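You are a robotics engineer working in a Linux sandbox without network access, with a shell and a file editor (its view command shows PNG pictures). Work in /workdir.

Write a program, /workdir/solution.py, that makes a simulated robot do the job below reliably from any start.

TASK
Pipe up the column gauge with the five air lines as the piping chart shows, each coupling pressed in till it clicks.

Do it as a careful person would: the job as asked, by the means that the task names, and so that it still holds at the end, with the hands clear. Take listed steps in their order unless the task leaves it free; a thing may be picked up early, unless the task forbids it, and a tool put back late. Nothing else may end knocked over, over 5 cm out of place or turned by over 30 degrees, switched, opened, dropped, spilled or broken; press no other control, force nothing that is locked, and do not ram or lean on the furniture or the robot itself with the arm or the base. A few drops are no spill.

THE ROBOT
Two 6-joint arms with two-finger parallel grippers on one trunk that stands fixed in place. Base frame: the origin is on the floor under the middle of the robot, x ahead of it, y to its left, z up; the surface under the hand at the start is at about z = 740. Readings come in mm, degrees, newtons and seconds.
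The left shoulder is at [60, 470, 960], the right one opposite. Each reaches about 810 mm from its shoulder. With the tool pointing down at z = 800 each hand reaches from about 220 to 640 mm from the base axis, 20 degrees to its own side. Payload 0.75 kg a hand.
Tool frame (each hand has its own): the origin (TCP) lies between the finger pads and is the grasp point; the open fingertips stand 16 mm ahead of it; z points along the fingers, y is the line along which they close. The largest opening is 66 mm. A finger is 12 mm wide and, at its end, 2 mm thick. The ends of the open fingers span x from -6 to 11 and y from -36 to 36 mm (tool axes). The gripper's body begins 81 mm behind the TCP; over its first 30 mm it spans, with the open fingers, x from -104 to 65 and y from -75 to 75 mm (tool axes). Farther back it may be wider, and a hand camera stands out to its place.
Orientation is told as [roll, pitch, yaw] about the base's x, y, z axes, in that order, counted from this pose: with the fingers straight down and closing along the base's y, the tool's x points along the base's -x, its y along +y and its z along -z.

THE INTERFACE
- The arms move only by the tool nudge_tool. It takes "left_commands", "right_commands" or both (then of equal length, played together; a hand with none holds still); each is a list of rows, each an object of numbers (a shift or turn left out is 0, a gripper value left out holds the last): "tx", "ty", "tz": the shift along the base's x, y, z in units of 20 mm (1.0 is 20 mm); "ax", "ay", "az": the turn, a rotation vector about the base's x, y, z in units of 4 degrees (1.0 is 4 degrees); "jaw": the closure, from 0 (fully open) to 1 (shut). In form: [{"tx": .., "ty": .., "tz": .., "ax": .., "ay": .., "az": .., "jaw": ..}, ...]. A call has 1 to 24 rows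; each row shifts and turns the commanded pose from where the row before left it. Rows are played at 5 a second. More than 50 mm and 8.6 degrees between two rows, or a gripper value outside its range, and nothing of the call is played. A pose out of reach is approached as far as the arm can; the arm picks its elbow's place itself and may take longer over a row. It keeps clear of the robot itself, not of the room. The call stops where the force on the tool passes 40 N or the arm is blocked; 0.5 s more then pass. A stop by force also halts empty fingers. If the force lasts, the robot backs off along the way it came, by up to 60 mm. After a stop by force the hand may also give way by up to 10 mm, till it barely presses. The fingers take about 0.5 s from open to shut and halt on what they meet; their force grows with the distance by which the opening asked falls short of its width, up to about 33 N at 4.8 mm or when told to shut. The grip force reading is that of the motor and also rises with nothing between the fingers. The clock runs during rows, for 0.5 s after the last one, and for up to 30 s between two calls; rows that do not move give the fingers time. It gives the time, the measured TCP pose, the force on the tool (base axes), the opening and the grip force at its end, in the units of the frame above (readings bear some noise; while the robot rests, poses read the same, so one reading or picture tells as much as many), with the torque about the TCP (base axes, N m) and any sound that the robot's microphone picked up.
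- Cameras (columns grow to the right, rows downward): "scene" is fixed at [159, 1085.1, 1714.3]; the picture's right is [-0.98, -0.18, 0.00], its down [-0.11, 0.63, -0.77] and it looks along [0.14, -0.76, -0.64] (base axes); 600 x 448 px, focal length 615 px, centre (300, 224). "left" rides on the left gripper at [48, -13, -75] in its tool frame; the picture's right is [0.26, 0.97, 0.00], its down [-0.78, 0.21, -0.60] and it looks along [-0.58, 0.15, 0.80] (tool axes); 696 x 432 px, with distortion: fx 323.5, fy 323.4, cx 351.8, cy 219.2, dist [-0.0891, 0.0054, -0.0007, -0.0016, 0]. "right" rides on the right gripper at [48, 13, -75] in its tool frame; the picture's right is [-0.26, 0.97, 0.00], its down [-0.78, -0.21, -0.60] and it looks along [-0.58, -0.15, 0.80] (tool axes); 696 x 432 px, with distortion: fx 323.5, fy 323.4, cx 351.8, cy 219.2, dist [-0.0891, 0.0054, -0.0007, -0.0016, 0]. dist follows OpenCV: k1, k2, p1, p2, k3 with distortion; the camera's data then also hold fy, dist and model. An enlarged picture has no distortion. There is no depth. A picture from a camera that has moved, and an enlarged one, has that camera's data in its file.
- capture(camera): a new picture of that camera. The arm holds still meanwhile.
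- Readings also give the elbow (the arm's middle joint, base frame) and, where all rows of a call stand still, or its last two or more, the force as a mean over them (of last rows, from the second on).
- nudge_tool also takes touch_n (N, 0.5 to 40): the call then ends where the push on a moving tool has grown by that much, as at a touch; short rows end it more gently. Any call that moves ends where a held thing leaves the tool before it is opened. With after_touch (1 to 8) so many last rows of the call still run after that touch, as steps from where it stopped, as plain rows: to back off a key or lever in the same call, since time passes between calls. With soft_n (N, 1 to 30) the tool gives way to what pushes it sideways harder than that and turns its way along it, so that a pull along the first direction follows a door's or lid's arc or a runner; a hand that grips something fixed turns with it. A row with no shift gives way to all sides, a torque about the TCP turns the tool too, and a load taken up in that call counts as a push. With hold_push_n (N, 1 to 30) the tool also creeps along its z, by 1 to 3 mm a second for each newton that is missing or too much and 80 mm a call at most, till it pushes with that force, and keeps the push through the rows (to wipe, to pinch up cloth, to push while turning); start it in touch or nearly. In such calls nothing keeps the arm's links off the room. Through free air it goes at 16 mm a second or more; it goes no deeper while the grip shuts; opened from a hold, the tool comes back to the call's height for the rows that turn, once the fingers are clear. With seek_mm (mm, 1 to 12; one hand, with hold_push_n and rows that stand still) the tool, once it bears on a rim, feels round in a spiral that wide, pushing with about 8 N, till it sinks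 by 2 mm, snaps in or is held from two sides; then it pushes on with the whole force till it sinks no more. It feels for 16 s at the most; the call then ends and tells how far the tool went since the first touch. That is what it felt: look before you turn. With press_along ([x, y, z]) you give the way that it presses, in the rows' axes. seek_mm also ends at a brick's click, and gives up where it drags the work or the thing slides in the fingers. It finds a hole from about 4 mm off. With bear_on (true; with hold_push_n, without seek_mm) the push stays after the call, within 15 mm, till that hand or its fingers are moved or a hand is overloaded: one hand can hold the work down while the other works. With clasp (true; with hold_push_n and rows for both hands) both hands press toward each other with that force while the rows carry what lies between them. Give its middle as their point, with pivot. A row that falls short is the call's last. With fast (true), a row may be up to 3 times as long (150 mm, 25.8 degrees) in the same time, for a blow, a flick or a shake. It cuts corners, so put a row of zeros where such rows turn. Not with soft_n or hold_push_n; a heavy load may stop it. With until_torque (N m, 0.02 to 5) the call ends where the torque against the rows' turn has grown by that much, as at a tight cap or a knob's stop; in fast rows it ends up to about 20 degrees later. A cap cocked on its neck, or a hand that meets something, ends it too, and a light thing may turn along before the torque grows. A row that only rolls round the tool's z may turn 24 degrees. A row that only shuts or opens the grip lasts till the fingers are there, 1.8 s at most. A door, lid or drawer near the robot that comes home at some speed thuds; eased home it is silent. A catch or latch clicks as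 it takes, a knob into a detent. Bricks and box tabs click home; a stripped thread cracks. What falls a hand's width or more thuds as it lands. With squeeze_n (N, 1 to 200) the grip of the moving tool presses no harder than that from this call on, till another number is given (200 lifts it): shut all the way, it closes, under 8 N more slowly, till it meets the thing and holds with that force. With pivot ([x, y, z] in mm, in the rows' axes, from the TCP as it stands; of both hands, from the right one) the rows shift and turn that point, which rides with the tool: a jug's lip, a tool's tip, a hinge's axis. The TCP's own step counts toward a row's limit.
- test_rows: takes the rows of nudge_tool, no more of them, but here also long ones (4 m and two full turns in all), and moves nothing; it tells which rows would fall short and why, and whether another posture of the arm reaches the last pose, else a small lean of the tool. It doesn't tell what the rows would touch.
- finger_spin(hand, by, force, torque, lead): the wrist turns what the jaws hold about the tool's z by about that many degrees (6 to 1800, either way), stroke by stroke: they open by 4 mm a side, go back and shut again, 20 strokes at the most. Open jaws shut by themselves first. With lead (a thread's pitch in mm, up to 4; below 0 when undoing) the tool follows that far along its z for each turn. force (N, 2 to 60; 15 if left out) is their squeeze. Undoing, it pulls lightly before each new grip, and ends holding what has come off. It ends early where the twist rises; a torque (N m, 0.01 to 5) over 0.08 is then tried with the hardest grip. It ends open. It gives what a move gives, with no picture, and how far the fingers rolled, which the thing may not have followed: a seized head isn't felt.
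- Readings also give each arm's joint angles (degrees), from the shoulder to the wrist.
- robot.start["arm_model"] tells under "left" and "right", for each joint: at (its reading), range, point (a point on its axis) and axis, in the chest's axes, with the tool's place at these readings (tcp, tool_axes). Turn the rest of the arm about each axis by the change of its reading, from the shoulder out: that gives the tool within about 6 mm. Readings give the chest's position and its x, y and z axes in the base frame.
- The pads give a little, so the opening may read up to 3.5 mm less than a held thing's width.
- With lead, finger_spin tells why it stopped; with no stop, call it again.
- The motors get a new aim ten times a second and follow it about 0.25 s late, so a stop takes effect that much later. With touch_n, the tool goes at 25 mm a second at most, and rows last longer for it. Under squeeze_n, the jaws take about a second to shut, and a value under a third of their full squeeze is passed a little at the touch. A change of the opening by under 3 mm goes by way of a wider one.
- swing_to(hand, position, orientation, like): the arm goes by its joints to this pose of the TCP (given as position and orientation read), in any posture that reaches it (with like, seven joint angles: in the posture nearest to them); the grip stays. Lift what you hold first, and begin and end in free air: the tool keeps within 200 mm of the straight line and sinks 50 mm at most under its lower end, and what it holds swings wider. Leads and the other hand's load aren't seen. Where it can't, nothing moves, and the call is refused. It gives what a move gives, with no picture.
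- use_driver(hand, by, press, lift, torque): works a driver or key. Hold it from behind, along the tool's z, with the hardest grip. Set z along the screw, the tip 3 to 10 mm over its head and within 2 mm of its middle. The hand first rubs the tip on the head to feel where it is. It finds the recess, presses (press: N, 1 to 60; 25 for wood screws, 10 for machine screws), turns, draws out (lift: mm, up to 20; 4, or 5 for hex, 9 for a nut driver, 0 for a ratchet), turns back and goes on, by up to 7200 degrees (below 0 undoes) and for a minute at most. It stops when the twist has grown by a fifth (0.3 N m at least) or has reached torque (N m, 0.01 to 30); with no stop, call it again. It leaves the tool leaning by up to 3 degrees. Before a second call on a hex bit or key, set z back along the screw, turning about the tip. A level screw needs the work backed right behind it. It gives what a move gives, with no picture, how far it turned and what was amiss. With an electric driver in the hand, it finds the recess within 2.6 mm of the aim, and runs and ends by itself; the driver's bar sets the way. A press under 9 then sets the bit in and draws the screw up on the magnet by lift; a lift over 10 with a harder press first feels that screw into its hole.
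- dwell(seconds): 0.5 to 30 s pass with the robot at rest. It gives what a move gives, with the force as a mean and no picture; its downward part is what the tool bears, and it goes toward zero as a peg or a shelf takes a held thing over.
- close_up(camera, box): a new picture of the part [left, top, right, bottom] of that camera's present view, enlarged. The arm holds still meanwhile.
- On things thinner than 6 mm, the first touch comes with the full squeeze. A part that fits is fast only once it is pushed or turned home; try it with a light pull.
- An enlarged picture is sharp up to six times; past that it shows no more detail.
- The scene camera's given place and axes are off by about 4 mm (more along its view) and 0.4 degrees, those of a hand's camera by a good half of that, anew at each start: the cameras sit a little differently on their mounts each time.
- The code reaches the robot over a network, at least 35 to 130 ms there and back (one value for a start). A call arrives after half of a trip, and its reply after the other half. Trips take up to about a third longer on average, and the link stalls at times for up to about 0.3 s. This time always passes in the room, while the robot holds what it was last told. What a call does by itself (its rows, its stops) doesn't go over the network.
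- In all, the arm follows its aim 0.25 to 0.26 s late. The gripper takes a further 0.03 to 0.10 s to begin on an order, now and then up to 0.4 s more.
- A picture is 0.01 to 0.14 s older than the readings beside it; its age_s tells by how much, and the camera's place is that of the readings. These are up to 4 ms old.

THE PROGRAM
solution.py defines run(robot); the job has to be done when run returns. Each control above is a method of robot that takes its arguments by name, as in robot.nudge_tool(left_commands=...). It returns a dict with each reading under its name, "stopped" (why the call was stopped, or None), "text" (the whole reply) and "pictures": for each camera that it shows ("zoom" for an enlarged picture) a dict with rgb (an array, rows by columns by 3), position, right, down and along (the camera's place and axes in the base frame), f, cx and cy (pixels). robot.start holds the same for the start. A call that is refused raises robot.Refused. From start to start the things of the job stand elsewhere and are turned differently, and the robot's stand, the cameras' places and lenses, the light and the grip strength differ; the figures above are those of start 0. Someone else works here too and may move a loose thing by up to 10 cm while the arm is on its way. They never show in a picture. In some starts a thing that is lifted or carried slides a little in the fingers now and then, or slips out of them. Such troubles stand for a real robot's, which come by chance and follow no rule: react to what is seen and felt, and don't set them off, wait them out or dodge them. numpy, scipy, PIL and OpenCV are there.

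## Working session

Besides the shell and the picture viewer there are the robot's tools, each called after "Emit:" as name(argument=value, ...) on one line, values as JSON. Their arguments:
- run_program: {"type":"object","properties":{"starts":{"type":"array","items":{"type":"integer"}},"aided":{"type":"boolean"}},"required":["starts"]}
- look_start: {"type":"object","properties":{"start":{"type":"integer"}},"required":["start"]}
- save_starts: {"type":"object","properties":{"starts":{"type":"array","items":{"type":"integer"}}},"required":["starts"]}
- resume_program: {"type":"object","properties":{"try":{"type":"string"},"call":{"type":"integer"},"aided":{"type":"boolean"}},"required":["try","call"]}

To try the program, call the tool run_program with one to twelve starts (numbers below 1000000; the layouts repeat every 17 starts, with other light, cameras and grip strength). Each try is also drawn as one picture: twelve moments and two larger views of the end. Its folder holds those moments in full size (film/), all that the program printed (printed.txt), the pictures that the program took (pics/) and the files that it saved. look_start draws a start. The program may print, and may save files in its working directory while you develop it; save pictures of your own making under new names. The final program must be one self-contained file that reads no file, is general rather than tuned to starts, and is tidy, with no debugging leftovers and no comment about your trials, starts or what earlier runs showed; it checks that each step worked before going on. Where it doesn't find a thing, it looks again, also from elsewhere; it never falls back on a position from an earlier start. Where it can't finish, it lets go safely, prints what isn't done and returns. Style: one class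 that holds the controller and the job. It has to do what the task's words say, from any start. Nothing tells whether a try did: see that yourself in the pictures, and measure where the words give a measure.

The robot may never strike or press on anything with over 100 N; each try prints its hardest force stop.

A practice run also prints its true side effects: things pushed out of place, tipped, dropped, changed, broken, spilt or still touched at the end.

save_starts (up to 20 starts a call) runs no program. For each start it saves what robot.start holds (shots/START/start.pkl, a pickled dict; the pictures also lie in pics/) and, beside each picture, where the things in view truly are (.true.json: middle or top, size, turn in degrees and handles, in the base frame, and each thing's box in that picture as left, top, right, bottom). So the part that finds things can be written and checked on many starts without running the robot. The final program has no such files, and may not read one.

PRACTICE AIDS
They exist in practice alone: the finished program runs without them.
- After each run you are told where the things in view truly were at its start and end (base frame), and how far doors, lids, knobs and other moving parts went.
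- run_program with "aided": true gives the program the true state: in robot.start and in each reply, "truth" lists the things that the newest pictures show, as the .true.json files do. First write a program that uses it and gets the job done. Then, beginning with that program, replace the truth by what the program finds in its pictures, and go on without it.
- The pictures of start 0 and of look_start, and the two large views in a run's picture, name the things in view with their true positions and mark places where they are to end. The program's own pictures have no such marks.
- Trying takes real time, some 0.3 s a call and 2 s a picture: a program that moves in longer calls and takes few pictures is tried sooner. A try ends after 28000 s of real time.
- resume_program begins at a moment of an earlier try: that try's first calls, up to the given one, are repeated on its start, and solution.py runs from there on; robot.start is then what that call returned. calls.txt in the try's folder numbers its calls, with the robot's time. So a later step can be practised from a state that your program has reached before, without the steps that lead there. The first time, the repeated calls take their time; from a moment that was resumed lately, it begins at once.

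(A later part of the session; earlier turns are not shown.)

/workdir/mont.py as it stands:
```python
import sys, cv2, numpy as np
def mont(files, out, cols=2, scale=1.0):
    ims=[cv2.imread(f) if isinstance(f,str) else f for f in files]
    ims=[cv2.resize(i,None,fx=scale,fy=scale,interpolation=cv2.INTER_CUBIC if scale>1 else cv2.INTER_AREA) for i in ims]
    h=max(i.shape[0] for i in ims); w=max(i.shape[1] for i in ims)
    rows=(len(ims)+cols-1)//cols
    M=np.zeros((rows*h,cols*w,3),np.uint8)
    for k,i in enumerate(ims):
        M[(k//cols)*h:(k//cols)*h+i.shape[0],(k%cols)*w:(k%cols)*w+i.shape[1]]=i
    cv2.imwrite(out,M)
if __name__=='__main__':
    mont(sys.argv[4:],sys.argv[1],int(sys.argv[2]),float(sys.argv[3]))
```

Emit:
run_program(starts=[397,398,399,400,401,403,404,405,406,407,411,412])

```text
start 397: the program ran to its end; ended at 1105 s after 927 calls; force stops 0; side effects: none; picture: runs/046_start397/film.png
truly, at the start (base frame, mm): black air line middle [354.0, 313.0, 743.0]; black coupling middle [342.0, 484.0, 747.0], turned 2.0 degrees; black coupling middle [367.0, 142.0, 747.0], turned 2.0 degrees; blue air line middle [433.0, -286.0, 745.0]; blue coupling middle [538.0, -141.0, 747.0], turned -51.0 degrees; blue coupling middle [357.0, -450.0, 747.0], turned -20.0 degrees; yellow air line middle [466.0, -1.0, 742.0]; yellow coupling middle [496.0, 280.0, 747.0], turned -4.0 degrees; yellow coupling middle [447.0, -282.0, 747.0], turned 7.0 degrees; red air line middle [410.0, 41.0, 743.0]; red coupling middle [421.0, 252.0, 747.0], turned -4.0 degrees; red coupling middle [398.0, -170.0, 747.0], turned -4.0 degrees; green air line middle [437.0, 118.0, 742.0]; green coupling middle [437.0, 389.0, 747.0], turned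 -3.0 degrees; green coupling middle [437.0, -154.0, 747.0], turned -3.0 degrees
truly, at the end (base frame, mm): black air line middle [614.0, 401.0, 874.0]; black coupling middle [590.0, 450.0, 790.0], turned 66.0 degrees; black coupling middle [590.0, 335.0, 789.0], turned -159.0 degrees; blue air line middle [626.0, 206.0, 869.0]; blue coupling middle [590.0, 280.0, 789.0], turned 19.0 degrees; blue coupling middle [590.0, 150.0, 789.0], turned -174.0 degrees; yellow air line middle [579.0, -77.0, 812.0]; yellow coupling middle [590.0, 90.0, 789.0], turned 5.0 degrees; yellow coupling middle [590.0, -235.0, 789.0], turned 168.0 degrees; red air line middle [628.0, -50.0, 884.0]; red coupling middle [590.0, 30.0, 789.0], turned 30.0 degrees; red coupling middle [590.0, -145.0, 789.0], turned 174.0 degrees; green air line middle [595.0, -201.0, 816.0]; green coupling middle [590.0, -30.0, 789.0], turned -23.0 degrees; green coupling middle [590.0, -325.0, 789.0], turned 156.0 degrees

start 398: the program ran to its end; ended at 1052 s after 850 calls; force stops 0; side effects: none; picture: runs/046_start398/film.png
truly, at the start (base frame, mm): black air line middle [314.0, 355.0, 743.0]; black coupling middle [365.0, 519.0, 747.0], turned -19.0 degrees; black coupling middle [264.0, 191.0, 747.0], turned -20.0 degrees; blue air line middle [370.0, -323.0, 743.0]; blue coupling middle [383.0, -142.0, 747.0], turned -3.0 degrees; blue coupling middle [358.0, -504.0, 747.0], turned -5.0 degrees; yellow air line middle [374.0, -54.0, 744.0]; yellow coupling middle [299.0, 212.0, 747.0], turned 26.0 degrees; yellow coupling middle [382.0, -334.0, 747.0], turned -179.0 degrees; red air line middle [381.0, 98.0, 744.0]; red coupling middle [404.0, 303.0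, 747.0], turned -14.0 degrees; red coupling middle [429.0, -103.0, 747.0], turned 20.0 degrees; green air line middle [316.0, -47.0, 742.0]; green coupling middle [328.0, 224.0, 747.0], turned -4.0 degrees; green coupling middle [305.0, -319.0, 747.0], turned -5.0 degrees
truly, at the end (base frame, mm): black air line middle [522.0, 353.0, 868.0]; black coupling middle [490.0, 400.0, 789.0], turned 69.0 degrees; black coupling middle [490.0, 285.0, 789.0], turned -174.0 degrees; blue air line middle [488.0, 130.0, 808.0]; blue coupling middle [490.0, 230.0, 789.0], turned 32.0 degrees; blue coupling middle [490.0, 100.0, 789.0], turned -150.0 degrees; yellow air line middle [487.0, -101.0, 818.0]; yellow coupling middle [490.0, 40.0, 789.0], turned 94.0 degrees; yellow coupling middle [490.0, -285.0, 789.0], turned -154.0 degrees; red air line middle [513.0, -104.0, 889.0]; red coupling middle [490.0, -20.0, 789.0], turned 125.0 degrees; red coupling middle [490.0, -195.0, 789.0], turned 94.0 degrees; green air line middle [490.0, -220.0, 798.0]; green coupling middle [490.0, -80.0, 789.0], turned 4.0 degrees; green coupling middle [490.0, -375.0, 790.0], turned 152.0 degrees

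start 399: the program ran to its end; ended at 874 s after 748 calls; force stops 0; side effects: none; picture: runs/046_start399/film.png
truly, at the start (base frame, mm): black air line middle [304.0, 216.0, 744.0]; black coupling middle [318.0, 387.0, 747.0], turned -5.0 degrees; black coupling middle [272.0, 49.0, 747.0], turned -109.0 degrees; blue air line middle [331.0, -295.0, 743.0]; blue coupling middle [316.0, -114.0, 747.0], turned 2.0 degrees; blue coupling middle [345.0, -476.0, 747.0], turned 2.0 degrees; yellow air line middle [474.0, 50.0, 742.0]; yellow coupling middle [481.0, 331.0, 747.0], turned -4.0 degrees; yellow coupling middle [467.0, -232.0, 747.0], turned -4.0 degrees; red air line middle [316.0, -52.0, 743.0]; red coupling middle [293.0, 158.0, 747.0], turned 22.0 degrees; red coupling middle [341.0, -262.0, 747.0], turned 8.0 degrees; green air line middle [411.0, 59.0, 742.0]; green coupling middle [422.0, 330.0, 747.0], turned -5.0 degrees; green coupling middle [401.0, -213.0, 747.0], turned -5.0 degrees
truly, at the end (base frame, mm): black air line middle [561.0, 351.0, 875.0]; black coupling middle [540.0, 400.0, 789.0], turned 58.0 degrees; black coupling middle [540.0, 285.0, 789.0], turned -170.0 degrees; blue air line middle [569.0, 158.0, 875.0]; blue coupling middle [540.0, 230.0, 789.0], turned 10.0 degrees; blue coupling middle [540.0, 101.0, 789.0], turned -148.0 degrees; yellow air line middle [537.0, -164.0, 808.0]; yellow coupling middle [540.0, 40.0, 789.0], turned -107.0 degrees; yellow coupling middle [540.0, -285.0, 789.0], turned 167.0 degrees; red air line middle [578.0, -121.0, 883.0]; red coupling middle [540.0, -20.0, 789.0], turned -7.0 degrees; red coupling middle [540.0, -195.0, 789.0], turned 143.0 degrees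; green air line middle [585.0, -260.0, 853.0]; green coupling middle [540.0, -80.0, 789.0], turned 1.0 degrees; green coupling middle [540.0, -375.0, 789.0], turned 162.0 degrees

start 400: the program ran to its end; ended at 839 s after 704 calls; force stops 0; side effects: none; picture: runs/046_start400/film.png
truly, at the start (base frame, mm): black air line middle [334.0, 140.0, 743.0]; black coupling middle [343.0, 311.0, 747.0], turned -5.0 degrees; black coupling middle [334.0, -32.0, 747.0], turned 1.0 degrees; blue air line middle [392.0, -306.0, 745.0]; blue coupling middle [326.0, -138.0, 747.0], turned -69.0 degrees; blue coupling middle [467.0, -471.0, 747.0], turned 20.0 degrees; yellow air line middle [452.0, -37.0, 742.0]; yellow coupling middle [458.0, 244.0, 747.0], turned -4.0 degrees; yellow coupling middle [445.0, -319.0, 747.0], turned -4.0 degrees; red air line middle [366.0, -110.0, 744.0]; red coupling middle [440.0, 81.0, 747.0], turned 2.0 degrees; red coupling middle [347.0, -319.0, 747.0], turned 1.0 degrees; green air line middle [385.0, -71.0, 742.0]; green coupling middle [391.0, 199.0, 747.0], turned -4.0 degrees; green coupling middle [368.0, -341.0, 747.0], turned -7.0 degrees
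truly, at the end (base frame, mm): black air line middle [562.0, 249.0, 875.0]; black coupling middle [540.0, 300.0, 789.0], turned 44.0 degrees; black coupling middle [540.0, 185.0, 789.0], turned -174.0 degrees; blue air line middle [580.0, 84.0, 858.0]; blue coupling middle [540.0, 130.0, 789.0], turned 6.0 degrees; blue coupling middle [540.0, 0.0, 789.0], turned -179.0 degrees; yellow air line middle [550.0, -236.0, 811.0]; yellow coupling middle [540.0, -60.0, 789.0], turned 2.0 degrees; yellow coupling middle [540.0, -385.0, 789.0], turned 157.0 degrees; red air line middle [570.0, -209.0, 844.0]; red coupling middle [540.0, -120.0, 789.0], turned -33.0 degrees; red coupling middle [540.0, -295.0, 789.0], turned 169.0 degrees; green air line middle [522.0, -276.0, 832.0]; green coupling middle [540.0, -180.0, 789.0], turned -4.0 degrees; green coupling middle [540.0, -475.0, 789.0], turned -147.0 degrees

start 401: the program ran to its end; ended at 954 s after 809 calls; force stops 0; side effects: none; picture: runs/046_start401/film.png
truly, at the start (base frame, mm): black air line middle [330.0, 219.0, 743.0]; black coupling middle [328.0, 390.0, 747.0], turned -1.0 degrees; black coupling middle [333.0, 47.0, 747.0], turned -2.0 degrees; blue air line middle [342.0, -240.0, 743.0]; blue coupling middle [298.0, -64.0, 747.0], turned 9.0 degrees; blue coupling middle [381.0, -417.0, 747.0], turned 8.0 degrees; yellow air line middle [452.0, -98.0, 742.0]; yellow coupling middle [493.0, 176.0, 747.0], turned -24.0 degrees; yellow coupling middle [450.0, -378.0, 747.0], turned -2.0 degrees; red air line middle [365.0, 66.0, 743.0]; red coupling middle [369.0, 277.0, 747.0], turned -1.0 degrees; red coupling middle [334.0, -141.0, 747.0], turned -18.0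 degrees; green air line middle [394.0, -20.0, 745.0]; green coupling middle [445.0, 246.0, 747.0], turned -13.0 degrees; green coupling middle [320.0, -280.0, 747.0], turned 157.0 degrees
truly, at the end (base frame, mm): black air line middle [570.0, 252.0, 870.0]; black coupling middle [540.0, 300.0, 789.0], turned 31.0 degrees; black coupling middle [540.0, 185.0, 790.0], turned 177.0 degrees; blue air line middle [571.0, 74.0, 872.0]; blue coupling middle [540.0, 130.0, 789.0], turned -6.0 degrees; blue coupling middle [540.0, 0.0, 789.0], turned -175.0 degrees; yellow air line middle [533.0, -237.0, 809.0]; yellow coupling middle [540.0, -60.0, 789.0], turned 1.0 degrees; yellow coupling middle [540.0, -385.0, 789.0], turned 156.0 degrees; red air line middle [574.0, -206.0, 887.0]; red coupling middle [540.0, -120.0, 789.0], turned 24.0 degrees; red coupling middle [540.0, -295.0, 789.0], turned 166.0 degrees; green air line middle [550.0, -319.0, 831.0]; green coupling middle [540.0, -180.0, 789.0], turned 117.0 degrees; green coupling middle [540.0, -475.0, 789.0], turned 45.0 degrees

start 403: the program ran to its end; ended at 898 s after 762 calls; force stops 0; side effects: none; picture: runs/046_start403/film.png
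truly, at the start (base frame, mm): black air line middle [286.0, 245.0, 743.0]; black coupling middle [284.0, 417.0, 747.0], turned -2.0 degrees; black coupling middle [288.0, 74.0, 747.0], turned -2.0 degrees; blue air line middle [405.0, -182.0, 745.0]; blue coupling middle [449.0, -8.0, 747.0], turned 166.0 degrees; blue coupling middle [386.0, -362.0, 747.0], turned -6.0 degrees; yellow air line middle [458.0, -18.0, 742.0]; yellow coupling middle [472.0, 263.0, 747.0], turned -5.0 degrees; yellow coupling middle [445.0, -299.0, 747.0], turned -5.0 degrees; red air line middle [399.0, 126.0, 744.0]; red coupling middle [351.0, 331.0, 747.0], turned 6.0 degrees; red coupling middle [436.0, -79.0, 747.0], turned -178.0 degrees; green air line middle [392.0, 25.0, 742.0]; green coupling middle [430.0, 293.0, 747.0], turned -8.0 degrees; green coupling middle [354.0, -243.0, 747.0], turned -14.0 degrees
truly, at the end (base frame, mm): black air line middle [570.0, 352.0, 869.0]; black coupling middle [540.0, 400.0, 789.0], turned 25.0 degrees; black coupling middle [540.0, 285.0, 789.0], turned -175.0 degrees; blue air line middle [568.0, 156.0, 875.0]; blue coupling middle [540.0, 100.0, 790.0], turned -2.0 degrees; blue coupling middle [540.0, 230.0, 789.0], turned -142.0 degrees; yellow air line middle [596.0, -118.0, 819.0]; yellow coupling middle [540.0, 40.0, 789.0], turned 3.0 degrees; yellow coupling middle [540.0, -285.0, 789.0], turned -123.0 degrees; red air line middle [541.0, -65.0, 827.0]; red coupling middle [540.0, -20.0, 789.0], turned -36.0 degrees; red coupling middle [540.0, -195.0, 789.0], turned 149.0 degrees; green air line middle [618.0, -229.0, 840.0]; green coupling middle [540.0, -80.0, 790.0], turned 35.0 degrees; green coupling middle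 [540.0, -375.0, 789.0], turned 163.0 degrees

start 404: the program ran to its end; ended at 844 s after 789 calls; force stops 0; side effects: ag red line a on the floor; ag red line b on the floor; picture: runs/046_start404/film.png
truly, at the start (base frame, mm): black air line middle [368.0, 214.0, 743.0]; black coupling middle [353.0, 385.0, 747.0], turned 3.0 degrees; black coupling middle [382.0, 44.0, 747.0], turned -2.0 degrees; blue air line middle [342.0, -115.0, 745.0]; blue coupling middle [407.0, 26.0, 747.0], turned 121.0 degrees; blue coupling middle [364.0, -290.0, 747.0], turned 8.0 degrees; yellow air line middle [470.0, 0.0, 742.0]; yellow coupling middle [468.0, 282.0, 747.0], turned -2.0 degrees; yellow coupling middle [471.0, -281.0, 747.0], turned -2.0 degrees; red air line middle [314.0, 11.0, 744.0]; red coupling middle [282.0, 220.0, 747.0], turned 9.0 degrees; red coupling middle [315.0, -197.0, 747.0], turned 172.0 degrees; green air line middle [431.0, -54.0, 742.0]; green coupling middle [435.0, 217.0, 747.0], turned -4.0 degrees; green coupling middle [426.0, -326.0, 747.0], turned -4.0 degrees
truly, at the end (base frame, mm): black air line middle [562.0, 347.0, 875.0]; black coupling middle [539.0, 400.0, 789.0], turned 26.0 degrees; black coupling middle [540.0, 285.0, 790.0], turned -177.0 degrees; blue air line middle [565.0, 153.0, 876.0]; blue coupling middle [540.0, 230.0, 789.0], turned -55.0 degrees; blue coupling middle [540.0, 100.0, 789.0], turned -151.0 degrees; yellow air line middle [534.0, -152.0, 794.0]; yellow coupling middle [540.0, 40.0, 789.0], turned -47.0 degrees; yellow coupling middle [540.0, -285.0, 789.0], turned 169.0 degrees; red air line middle [315.0, -206.0, 5.0]; red coupling middle [229.0, -363.0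, 7.0], turned -46.0 degrees; red coupling middle [223.0, -127.0, 7.0], turned -72.0 degrees; green air line middle [538.0, -220.0, 799.0]; green coupling middle [540.0, -80.0, 789.0], turned 2.0 degrees; green coupling middle [540.0, -375.0, 790.0], turned 163.0 degrees
Not done: the red line is not in port 2 or BORE.

start 405: the program ran to its end; ended at 1130 s after 988 calls; force stops 1, the hardest at 40 N; side effects: none; picture: runs/046_start405/film.png
truly, at the start (base frame, mm): black air line middle [379.0, 209.0, 743.0]; black coupling middle [332.0, 374.0, 747.0], turned 14.0 degrees; black coupling middle [426.0, 44.0, 747.0], turned 13.0 degrees; blue air line middle [314.0, -273.0, 743.0]; blue coupling middle [285.0, -94.0, 747.0], turned 7.0 degrees; blue coupling middle [342.0, -453.0, 747.0], turned 7.0 degrees; yellow air line middle [449.0, -24.0, 742.0]; yellow coupling middle [441.0, 257.0, 747.0], turned -1.0 degrees; yellow coupling middle [458.0, -305.0, 747.0], turned -1.0 degrees; red air line middle [359.0, 54.0, 743.0]; red coupling middle [336.0, 264.0, 747.0], turned 5.0 degrees; red coupling middle [381.0, -157.0, 747.0], turned 5.0 degrees; green air line middle [384.0, -71.0, 742.0]; green coupling middle [373.0, 200.0, 747.0], turned -1.0 degrees; green coupling middle [395.0, -342.0, 747.0], turned 0.0 degrees
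truly, at the end (base frame, mm): black air line middle [570.0, 331.0, 868.0]; black coupling middle [540.0, 400.0, 789.0], turned 21.0 degrees; black coupling middle [540.0, 285.0, 789.0], turned -170.0 degrees; blue air line middle [559.0, 145.0, 875.0]; blue coupling middle [540.0, 230.0, 789.0], turned -7.0 degrees; blue coupling middle [540.0, 100.0, 789.0], turned -172.0 degrees; yellow air line middle [553.0, -147.0, 823.0]; yellow coupling middle [540.0, 40.0, 789.0], turned -133.0 degrees; yellow coupling middle [540.0, -285.0, 789.0], turned -39.0 degrees; red air line middle [578.0, -93.0, 882.0]; red coupling middle [540.0, -20.0, 789.0], turned 39.0 degrees; red coupling middle [540.0, -195.0, 789.0], turned -179.0 degrees; green air line middle [605.0, -235.0, 883.0]; green coupling middle [540.0, -80.0, 789.0], turned 10.0 degrees; green coupling middle [540.0, -375.0, 789.0], turned 166.0 degrees
What the hand held has slipped from its fingers.
What the hand held has slipped from its fingers.

start 406: the program ran to its end; ended at 1020 s after 902 calls; force stops 0; side effects: none; picture: runs/046_start406/film.png
truly, at the start (base frame, mm): black air line middle [353.0, 243.0, 743.0]; black coupling middle [393.0, 410.0, 747.0], turned -17.0 degrees; black coupling middle [312.0, 77.0, 747.0], turned -8.0 degrees; blue air line middle [363.0, -239.0, 743.0]; blue coupling middle [325.0, -61.0, 747.0], turned 10.0 degrees; blue coupling middle [401.0, -416.0, 747.0], turned 10.0 degrees; yellow air line middle [441.0, -33.0, 743.0]; yellow coupling middle [446.0, 242.0, 747.0], turned 172.0 degrees; yellow coupling middle [454.0, -312.0, 747.0], turned 0.0 degrees; red air line middle [345.0, 35.0, 744.0]; red coupling middle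 [275.0, 232.0, 747.0], turned 31.0 degrees; red coupling middle [369.0, -174.0, 747.0], turned -176.0 degrees; green air line middle [444.0, 128.0, 743.0]; green coupling middle [452.0, 396.0, 747.0], turned -9.0 degrees; green coupling middle [414.0, -136.0, 747.0], turned -16.0 degrees
truly, at the end (base frame, mm): black air line middle [563.0, 347.0, 874.0]; black coupling middle [540.0, 400.0, 789.0], turned 52.0 degrees; black coupling middle [540.0, 285.0, 789.0], turned -177.0 degrees; blue air line middle [567.0, 153.0, 875.0]; blue coupling middle [540.0, 230.0, 789.0], turned 4.0 degrees; blue coupling middle [540.0, 100.0, 789.0], turned 176.0 degrees; yellow air line middle [519.0, -110.0, 798.0]; yellow coupling middle [540.0, 40.0, 789.0], turned 17.0 degrees; yellow coupling middle [540.0, -285.0, 789.0], turned 179.0 degrees; red air line middle [580.0, -103.0, 880.0]; red coupling middle [540.0, -20.0, 789.0], turned 17.0 degrees; red coupling middle [540.0, -195.0, 789.0], turned -99.0 degrees; green air line middle [549.0, -208.0, 824.0]; green coupling middle [540.0, -80.0, 789.0], turned 36.0 degrees; green coupling middle [540.0, -375.0, 789.0], turned 164.0 degrees

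start 407: the program ran to its end; ended at 922 s after 756 calls; force stops 0; side effects: none; picture: runs/046_start407/film.png
truly, at the start (base frame, mm): black air line middle [420.0, 138.0, 743.0]; black coupling middle [451.0, 306.0, 747.0], turned -12.0 degrees; black coupling middle [408.0, -33.0, 747.0], turned 1.0 degrees; blue air line middle [319.0, -284.0, 743.0]; blue coupling middle [335.0, -103.0, 747.0], turned -7.0 degrees; blue coupling middle [302.0, -464.0, 747.0], turned -7.0 degrees; yellow air line middle [439.0, -55.0, 742.0]; yellow coupling middle [443.0, 227.0, 747.0], turned -5.0 degrees; yellow coupling middle [440.0, -336.0, 747.0], turned -1.0 degrees; red air line middle [359.0, 31.0, 743.0]; red coupling middle [342.0, 240.0, 747.0], turned -3.0 degrees; red coupling middle [380.0, -177.0, 747.0], turned -4.0 degrees; green air line middle [370.0, -17.0, 743.0]; green coupling middle [397.0, 253.0, 747.0], turned -11.0 degrees; green coupling middle [339.0, -287.0, 747.0], turned -10.0 degrees
truly, at the end (base frame, mm): black air line middle [541.0, 257.0, 813.0]; black coupling middle [540.0, 235.0, 789.0], turned 9.0 degrees; black coupling middle [540.0, 350.0, 789.0], turned -138.0 degrees; blue air line middle [543.0, 82.0, 810.0]; blue coupling middle [540.0, 180.0, 789.0], turned 67.0 degrees; blue coupling middle [540.0, 50.0, 789.0], turned -165.0 degrees; yellow air line middle [528.0, -202.0, 790.0]; yellow coupling middle [540.0, -10.0, 789.0], turned -84.0 degrees; yellow coupling middle [540.0, -335.0, 789.0], turned 166.0 degrees; red air line middle [583.0, -175.0, 869.0]; red coupling middle [540.0, -70.0, 789.0], turned -58.0 degrees; red coupling middle [540.0, -245.0, 789.0], turned 172.0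 degrees; green air line middle [529.0, -293.0, 808.0]; green coupling middle [540.0, -130.0, 789.0], turned -33.0 degrees; green coupling middle [540.0, -425.0, 790.0], turned 147.0 degrees

start 411: the program ran to its end; ended at 943 s after 817 calls; force stops 0; side effects: none; picture: runs/046_start411/film.png
truly, at the start (base frame, mm): black air line middle [414.0, 229.0, 743.0]; black coupling middle [375.0, 62.0, 747.0], turned -16.0 degrees; blue air line middle [427.0, -252.0, 743.0]; blue coupling middle [480.0, -79.0, 747.0], turned -19.0 degrees; blue coupling middle [371.0, -425.0, 747.0], turned -26.0 degrees; yellow air line middle [509.0, -159.0, 742.0]; yellow coupling middle [517.0, 122.0, 747.0], turned -4.0 degrees; yellow coupling middle [500.0, -441.0, 747.0], turned -4.0 degrees; red air line middle [419.0, -29.0, 743.0]; red coupling middle [428.0, 182.0, 747.0], turned -2.0 degrees; red coupling middle [391.0, -237.0, 747.0], turned -16.0 degrees; green air line middle [448.0, -51.0, 743.0]; green coupling middle [468.0, 220.0, 747.0], turned -5.0 degrees; green coupling middle [430.0, -321.0, 747.0], turned -8.0 degrees
truly, at the end (base frame, mm): black air line middle [613.0, 251.0, 875.0]; black coupling middle [590.0, 185.0, 789.0], turned -173.0 degrees; blue air line middle [579.0, 61.0, 857.0]; blue coupling middle [590.0, 130.0, 789.0], turned 151.0 degrees; blue coupling middle [590.0, 0.0, 789.0], turned -169.0 degrees; yellow air line middle [574.0, -250.0, 788.0]; yellow coupling middle [590.0, -60.0, 789.0], turned -88.0 degrees; yellow coupling middle [590.0, -385.0, 789.0], turned 158.0 degrees; red air line middle [626.0, -204.0, 885.0]; red coupling middle [590.0, -120.0, 789.0], turned 32.0 degrees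; red coupling middle [590.0, -295.0, 789.0], turned 163.0 degrees; green air line middle [580.0, -337.0, 805.0]; green coupling middle [590.0, -180.0, 789.0], turned -7.0 degrees; green coupling middle [590.0, -475.0, 790.0], turned 149.0 degrees

start 412: the program ran to its end; ended at 1155 s after 928 calls; force stops 0; side effects: none; picture: runs/046_start412/film.png
truly, at the start (base frame, mm): black air line middle [385.0, 361.0, 743.0]; black coupling middle [408.0, 531.0, 747.0], turned -10.0 degrees; black coupling middle [363.0, 191.0, 747.0], turned -10.0 degrees; blue air line middle [409.0, -147.0, 743.0]; blue coupling middle [382.0, 33.0, 747.0], turned 1.0 degrees; blue coupling middle [431.0, -327.0, 747.0], turned -1.0 degrees; yellow air line middle [497.0, 90.0, 742.0]; yellow coupling middle [507.0, 372.0, 747.0], turned -5.0 degrees; yellow coupling middle [488.0, -191.0, 747.0], turned -4.0 degrees; red air line middle [414.0, 45.0, 743.0]; red coupling middle [418.0, 256.0, 747.0], turned -8.0 degrees; red coupling middle [382.0, -159.0, 747.0], turned -108.0 degrees; green air line middle [447.0, 51.0, 742.0]; green coupling middle [464.0, 322.0, 747.0], turned -4.0 degrees; green coupling middle [429.0, -220.0, 747.0], turned -3.0 degrees
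truly, at the end (base frame, mm): black air line middle [610.0, 402.0, 875.0]; black coupling middle [590.0, 450.0, 789.0], turned 58.0 degrees; black coupling middle [590.0, 335.0, 789.0], turned -164.0 degrees; blue air line middle [616.0, 204.0, 876.0]; blue coupling middle [590.0, 280.0, 789.0], turned 11.0 degrees; blue coupling middle [590.0, 150.0, 789.0], turned -177.0 degrees; yellow air line middle [590.0, -106.0, 823.0]; yellow coupling middle [590.0, 90.0, 789.0], turned -35.0 degrees; yellow coupling middle [590.0, -235.0, 789.0], turned -105.0 degrees; red air line middle [629.0, -75.0, 880.0]; red coupling middle [590.0, 30.0, 789.0], turned -9.0 degrees; red coupling middle [590.0, -145.0, 789.0], turned 148.0 degrees; green air line middle [636.0, -207.0, 850.0]; green coupling middle [590.0, -30.0, 789.0], turned 7.0 degrees; green coupling middle [590.0, -325.0, 789.0], turned 168.0 degrees
```

View /workdir/runs/046_start404/film.png

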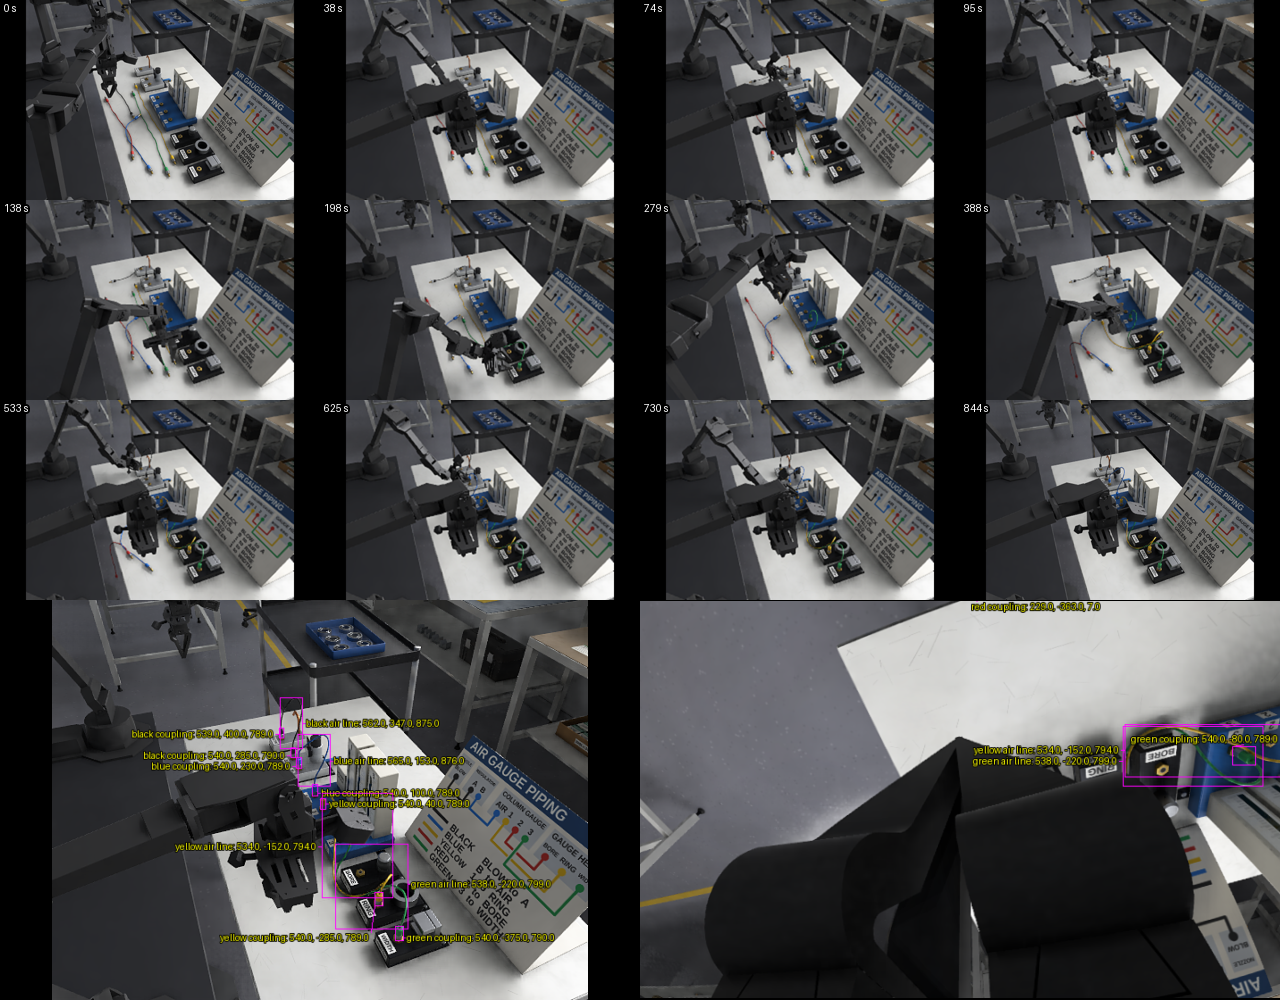

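```bash
cd /workdir; md5sum solution.py; python3 - <<'E'
import glob,re,cv2
from mont import mont
def nums(run): return sorted(int(re.search(r'(\d+)_zoom',f).group(1)) for f in glob.glob('runs/%s/pics/*_zoom.png'%run))
N=nums('046_start411'); print(N[-8:])
ims=[cv2.resize(cv2.imread('runs/046_start411/pics/%03d_zoom.png'%n),(696,432)) for n in N[-4:-2]]
mont(ims,'v/a.jpg',2,0.9)
print(nums('046_start404'))
E
```

```text
81bfc8b898ec857fda78bb3e70733c66  solution.py
[825, 834, 837, 840, 868, 869, 870, 871]
[8, 9, 10, 11, 14, 15, 16, 17, 21, 22, 23, 24, 30, 32, 36, 40, 56, 58, 62, 86, 91, 119, 120, 121, 122, 125, 126, 127, 128, 133, 136, 139, 145, 158, 160, 163, 200, 201, 202, 203, 206, 207, 208, 209, 213, 217, 230, 233, 236, 268, 269, 270, 271, 274, 275, 276, 277, 280, 285, 296, 298, 301, 323, 327, 352, 353, 354, 355, 358, 359, 360, 361, 364, 369, 382, 385, 388, 415, 416, 417, 418, 421, 422, 423, 424, 428, 432, 453, 454, 455, 456, 459, 460, 461, 462, 465, 470, 482, 484, 488, 513, 517, 540, 541, 542, 543, 546, 547, 548, 549, 553, 558, 569, 571, 574, 603, 604, 605, 606, 610, 611, 612, 613, 616, 620, 637, 638, 639, 640, 644, 645, 646, 647, 650, 654, 663, 665, 669, 687, 691, 723, 724, 725, 726, 729, 730, 731, 732, 735, 736, 737, 738, 741, 742, 743, 744, 747, 748, 749, 750, 753, 754, 755, 756, 759, 760, 761, 762, 765, 766, 767, 768, 771, 772, 773, 774, 777, 778, 779, 780, 784, 785, 786, 787, 790, 791, 792, 793, 796, 797, 798, 799, 802, 803, 804, 805, 808, 809, 810, 811, 814, 815, 816, 817, 820, 821, 822, 823, 826, 827, 828, 829, 832, 833, 834, 835, 838, 839, 840, 841]
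```

View /workdir/v/a.jpg

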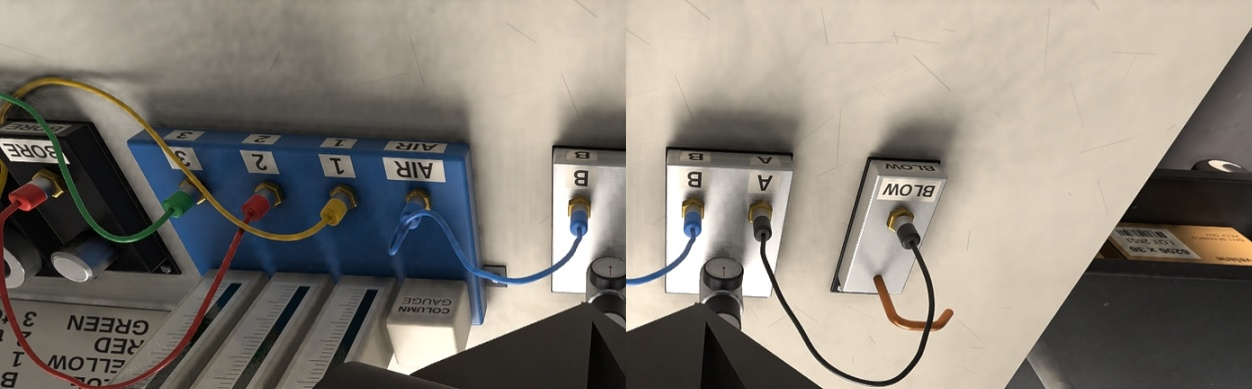

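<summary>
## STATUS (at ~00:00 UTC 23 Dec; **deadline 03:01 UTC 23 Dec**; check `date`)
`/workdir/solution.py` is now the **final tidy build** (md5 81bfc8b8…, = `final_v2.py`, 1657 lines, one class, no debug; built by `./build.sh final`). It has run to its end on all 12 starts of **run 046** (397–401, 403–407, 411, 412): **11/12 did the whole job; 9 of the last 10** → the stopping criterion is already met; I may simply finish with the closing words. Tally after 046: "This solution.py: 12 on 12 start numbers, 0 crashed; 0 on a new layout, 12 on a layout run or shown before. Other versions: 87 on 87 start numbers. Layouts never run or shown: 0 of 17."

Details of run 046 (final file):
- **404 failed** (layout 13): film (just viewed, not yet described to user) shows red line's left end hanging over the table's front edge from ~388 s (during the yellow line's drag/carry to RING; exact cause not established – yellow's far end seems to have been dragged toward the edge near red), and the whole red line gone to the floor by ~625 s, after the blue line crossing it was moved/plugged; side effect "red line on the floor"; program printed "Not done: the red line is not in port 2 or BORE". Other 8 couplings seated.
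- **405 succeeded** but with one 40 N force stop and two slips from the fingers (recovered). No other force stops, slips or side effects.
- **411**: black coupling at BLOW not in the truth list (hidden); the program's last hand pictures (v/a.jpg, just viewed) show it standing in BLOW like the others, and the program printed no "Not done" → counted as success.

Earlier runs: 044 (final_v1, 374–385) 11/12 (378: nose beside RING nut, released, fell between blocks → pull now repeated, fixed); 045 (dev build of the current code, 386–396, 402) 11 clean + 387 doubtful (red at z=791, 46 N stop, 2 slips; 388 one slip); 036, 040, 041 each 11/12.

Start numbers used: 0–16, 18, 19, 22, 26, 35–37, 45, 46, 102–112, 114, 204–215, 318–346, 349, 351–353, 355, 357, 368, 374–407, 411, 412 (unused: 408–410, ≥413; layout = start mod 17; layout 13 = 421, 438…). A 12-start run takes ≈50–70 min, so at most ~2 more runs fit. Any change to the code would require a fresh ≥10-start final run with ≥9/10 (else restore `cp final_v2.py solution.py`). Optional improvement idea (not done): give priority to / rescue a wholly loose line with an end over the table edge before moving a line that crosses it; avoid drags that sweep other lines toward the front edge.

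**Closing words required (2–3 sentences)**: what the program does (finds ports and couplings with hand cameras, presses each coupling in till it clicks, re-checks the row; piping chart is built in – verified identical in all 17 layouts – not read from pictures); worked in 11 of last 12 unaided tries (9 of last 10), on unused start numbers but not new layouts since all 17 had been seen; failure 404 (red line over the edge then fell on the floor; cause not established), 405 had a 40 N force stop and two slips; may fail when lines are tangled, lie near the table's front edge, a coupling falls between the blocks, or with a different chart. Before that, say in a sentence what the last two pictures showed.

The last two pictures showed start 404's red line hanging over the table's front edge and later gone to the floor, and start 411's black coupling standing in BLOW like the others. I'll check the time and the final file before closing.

```bash
cd /workdir && md5sum solution.py final_v2.py && wc -l solution.py && python3 -m py_compile solution.py && echo compiled && grep -nE "open\(|pickle|truth|imwrite|\.save|import |^class |^def " solution.py && grep -niE "start [0-9]|trial|earlier run|debug|TODO" solution.py; ls
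```

```text
81bfc8b898ec857fda78bb3e70733c66  solution.py
81bfc8b898ec857fda78bb3e70733c66  final_v2.py
1657 solution.py
compiled
5:from itertools import permutations, product
6:from types import SimpleNamespace
8:import cv2
9:import numpy as np
10:from scipy.optimize import least_squares
11:from scipy.sparse import csr_matrix
12:from scipy.sparse.csgraph import dijkstra
13:from scipy.spatial.distance import cdist
14:from scipy.spatial.transform import Rotation
53:def unit(v):
57:def norm(v):
61:def wrap(angle):
65:def ramp(x, zero, one):
69:def variant(thing, **changes):
73:def turn(vector):
77:def turn_of(axes):
81:def level(yaw):
85:def bearing(v):
89:def row_of(shift, swing):
94:def tool_axes(yaw, lean):
100:def yaw_and_lean(axes):
105:def grip_pose(centre, yaw, grip):
114:def shoulder(hand):
118:def posture(hand, tcp, axes):
137:def finger_points(opening, side):
143:def hand_points(opening):
156:def make_view(picture):
164:def project(view, points):
175:def rays(view, pixels):
181:def pixels_per_mm(view, point):
185:def inside(view, pixels, margin=1):
190:def sample(image, pixels):
197:def tints(rgb, seen):
215:def top_view(view, z):
235:def peaks(score, least, apart):
240:def find_nuts(top, least=0.3):
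257:def match_row(nuts):
273:def patch(along, across):
287:def coupling_score(top, colour, poses):
317:def find_couplings(top, colour):
337:def hose_maps(maps):
346:def find_strands(top):
356:def join_tops(tops, corner, shape, colours):
385:def hose_tips(whole, colour, known):
397:def trace_hose(whole, colour, tips):
414:def find_crossings(whole, courses, loose):
429:def clearance(strands, colour, centre, yaw):
436:def clutter(strands, colour, centre, reach):
450:def arc(radius, z, first, last, count):
455:def nut_outline(eye):
473:def coupling_outline(eye):
491:def finger_outline(eye):
500:def edge_points(view, outline, p, R):
512:def log_channels(view, blur):
517:def edge_strength(step, brass):
521:def search_outline(view, outline, poses, span):
541:def fit_outline(view, outline, start, leeway):
575:def best_fit(view, outline, groups, span, leeway):
581:def along_sight(view, place, axes, depths):
586:def fit_coupling(view, groups, span):
590:def fit_lying(view, end, depths, span):
601:def fit_nut(view, place, axes, span):
616:def hose_at_nut(view, nut, tip):
646:class GaugePiper:
1656:def run(robot):
322:        trials = np.mgrid[-3:4:3, -3:4:3, 0:360:10].reshape(3, -1).T.astype(float)
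324:            yaws = np.radians(trials[:, 2])
325:            poses = trials + np.c_[collar + 12.5 * np.c_[np.cos(yaws), np.sin(yaws)], 0 * yaws]
329:            trials = trials[score.argmax()] + step * np.mgrid[-2:3, -2:3, -6:7:3].reshape(3, -1).T
__pycache__
base.py
build.sh
cal0.py
cal1.py
det.py
dev2.py
e1.py
ed.py
ed3.py
far.py
fc0.py
fc1.py
fc2.py
final_v1.py
final_v2.py
fit.py
fp.py
g1.py
g2.py
ins.py
ins2.py
k.py
k2.py
k3.py
k4.py
k5.py
k6.py
k7.py
lab.py
last.sh
mont.py
nutset.py
nutshow.py
pics
q.py
q2.py
rep.py
runs
shots
show.sh
sock.py
solution.py
src
src_v1
src_v2
src_v3
src_v4
src_v5
src_v6
src_v7
ss.py
st.py
st4.py
start0
stat2.py
stat2v.py
stat3.py
t.py
t2.py
t3.py
tidy1.py
tidy2.py
tr.py
tube.py
v
vis0.py
x
```

```bash
cd /workdir && sed -n 1,140p solution.py
```

```text
"""Pipe up the column gauge: press the ten couplings of five air lines into the ports that the chart names.

Lengths are in mm and angles in degrees, in the base frame unless said otherwise.
"""
from itertools import permutations, product
from types import SimpleNamespace

import cv2
import numpy as np
from scipy.optimize import least_squares
from scipy.sparse import csr_matrix
from scipy.sparse.csgraph import dijkstra
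from scipy.spatial.distance import cdist
from scipy.spatial.transform import Rotation

# The piping chart, and each line's length between the middles of its couplings.
CHART = {"black": ("BLOW", "A"), "blue": ("B", "AIR"), "yellow": ("1", "RING"),
         "red": ("2", "BORE"), "green": ("3", "WIDTH")}
LINE_LENGTH = {"black": 345, "blue": 363, "yellow": 563, "red": 423, "green": 543}

# The ports are hex nuts in one row; each is given by its distance to the left of port 2.
PORTS = {"BLOW": 417.5, "A": 303, "B": 248.5, "AIR": 120, "1": 60, "2": 0, "3": -60,
         "BORE": -175, "RING": -265, "WIDTH": -355}
LONE_PORTS = {"left": ("BLOW",), "right": ("BORE", "RING", "WIDTH")}      # far from their neighbours

TABLE_Z = 740
NUT_Z = TABLE_Z + 42
CARRY_Z = TABLE_Z + 130
BLOCK_FRONT, TABLE_FRONT = -33, -290     # ahead of the row of ports

# A coupling: brass nose, steel sleeve, coloured collar. Its frame has z toward the nose.
HALF_LENGTH, RADIUS, NOSE_RADIUS, NOSE_LENGTH, SLEEVE_END = 21.5, 7, 3.4, 13, 25
LYING_Z = TABLE_Z + RADIUS
ARCH = 110                               # of a line's length goes into the arch over a seated coupling

# A coupling is gripped this far behind its middle, with the fingers leaning toward its nose, so that
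# the hand's camera sees both the nose and the port while it is pressed in.
GRIP_BACK, GRIP_LEAN = 8, 33
GRIP_TILT = 20                                   # sideways, for a coupling that lies close along a block
NOMINAL_HOLD = np.array([7.0, 0, 15]), Rotation.from_euler("y", 90 - GRIP_LEAN, degrees=True).as_matrix()
FINGER_HEEL = np.array([-2, 0, 16.6])            # the corner of the fingertips that is lowest while they pick
FINGER_CORNER = np.array([7.8, 0, 16.6])         # and the one that is lowest while they press
GRIP_PUSH = 13                                   # N; beyond this a coupling may slide in the grip
FULL_OPENING, LOOK_OPENING, WIDE_OPENING, PICK_OPENING, SNUG_OPENING, HOSE_OPENING = 66, 36, 24, 19, 15, 6.5

SIDE, OTHER = {"left": 1, "right": -1}, {"left": "right", "right": "left"}
HAND_LENGTH = 199.7                                         # from the wrist to the TCP
JOINT_STIFFNESS = np.array([200, 240, 160, 90, 90, 30])     # N m per radian, from the shoulder out
UP = np.array([0, 0, 1.0])
STAR = np.r_[np.eye(3), -np.eye(3)]


def unit(v):
    return v / np.linalg.norm(v, axis=-1, keepdims=True)


def norm(v):
    return float(np.linalg.norm(v))


def wrap(angle):
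    return (angle + 180) % 360 - 180


def ramp(x, zero, one):
    return np.clip((x - zero) / (one - zero), 0, 1)


def variant(thing, **changes):
    return SimpleNamespace(**{**vars(thing), **changes})


def turn(vector):
    return cv2.Rodrigues(np.radians(np.asarray(vector, float)))[0]


def turn_of(axes):
    return np.degrees(Rotation.from_matrix(axes).as_rotvec())


def level(yaw):
    return np.array([np.cos(np.radians(yaw)), np.sin(np.radians(yaw)), 0])


def bearing(v):
    return float(np.degrees(np.arctan2(v[1], v[0])))


def row_of(shift, swing):
    """A shift and a turn as a row of nudge_tool."""
    return dict(zip(("tx", "ty", "tz", "ax", "ay", "az"), np.r_[shift / 20, swing / 4].tolist()))


def tool_axes(yaw, lean):
    """Tool axes with level fingers: x points toward yaw, and z leans that way from straight down."""
    a, s, c = level(yaw), np.sin(np.radians(lean)), np.cos(np.radians(lean))
    return np.array([c * a + s * UP, [a[1], -a[0], 0], s * a - c * UP]).T


def yaw_and_lean(axes):
    yaw = bearing([-axes[1, 1], axes[0, 1]])
    return yaw, float(np.degrees(np.arctan2(axes[:, 2] @ level(yaw), -axes[2, 2])))


def grip_pose(centre, yaw, grip):
    """The tool's pose when its fingertips touch the table beside a lying coupling; a tilt is away from the blocks."""
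    axes, along = tool_axes(yaw + grip.skew, grip.lean), level(yaw)
    drop = -min(axes[2] @ FINGER_HEEL, axes[2] @ FINGER_CORNER)
    offset = -GRIP_BACK * along - axes[:, 2] * (drop - RADIUS) / -axes[2, 2]
    tilt = -grip.tilt * along[1]
    return centre + turn(tilt * along) @ offset + 0.14 * abs(tilt) * UP, turn(tilt * along) @ axes


def shoulder(hand):
    return np.array([60, 470 * SIDE[hand], 960.0])


def posture(hand, tcp, axes):
    """The wrist's reach and its three joint angles at a pose, or None if the arm can't take it."""
    wrist = tcp - HAND_LENGTH * axes[:, 2] - shoulder(hand)
    reach, upper, fore = norm(wrist), 306, 300
    corners = tcp + HAND @ axes.T
    if not 190 < reach < 594 or np.any((corners[:, 0] < 182) & (corners[:, 2] < 885)):
        return None
    slope = np.degrees(np.arctan2(np.hypot(wrist[0], wrist[1]), wrist[2]))
    lift = slope - np.degrees(np.arccos((upper**2 + reach**2 - fore**2) / (2 * upper * reach))) - 11.3
    pitch = slope + np.degrees(np.arccos((fore**2 + reach**2 - upper**2) / (2 * fore * reach)))
    m = (turn([0, 0, bearing(wrist)]) @ turn([0, pitch, 0])).T @ axes
    roll, spin = bearing(m[:, 2]), bearing([-m[2, 0], m[2, 1]])
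    bend = np.degrees(np.arccos(np.clip(m[2, 2], -1, 1)))
    if lift > 62 or bend > 118 or max(abs(roll), abs(spin)) > 171:
        return None
    twist = max(abs(spin), abs(wrap(roll + spin)) * (bend < 20))     # a straight wrist turns by its last joint alone
    return SimpleNamespace(reach=reach, roll=roll, bend=bend, spin=spin, twist=twist)


def finger_points(opening, side):
    sections = ((16, -6, 11, 2), (-10, -12, 17, 9), (-35, -19, 24, 15), (-60, -25, 32, 20))
    return np.array([(x, side * (opening / 2 + y), z)
                     for z, back, front, thick in sections for x in (back, front) for y in (0, thick)])
```

The file is unchanged and reads no other file. Start 411 decides whether the count is 9 or 8 of the last ten, and its BLOW coupling was hidden from the truth list, so I'll check that try's own record. I'll also look at the 404 failure.

```bash
cd /workdir && ls runs | tail -30; d=$(ls -d runs/*046*411* runs/046*/*411* 2>/dev/null | head -1); echo $d; ls $d | head -20; cat $d/printed.txt; grep -n -i "click" $d/calls.txt | cut -c1-220 | head -30; head -5 $d/calls.txt | cut -c1-300
```

```text
044_start380
044_start381
044_start382
044_start383
044_start384
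044_start385
045_start386
045_start387
045_start388
045_start389
045_start390
045_start391
045_start392
045_start393
045_start394
045_start395
045_start396
045_start402
046_start397
046_start398
046_start399
046_start400
046_start401
046_start403
046_start404
046_start405
046_start406
046_start407
046_start411
046_start412
runs/046_start411
calls.txt
film
film.png
pics
printed.txt
solution.py
1 0.8 s nudge_tool
2 0.8 s capture
3 1.9 s nudge_tool
4 2.0 s capture
5 4.1 s nudge_tool
```

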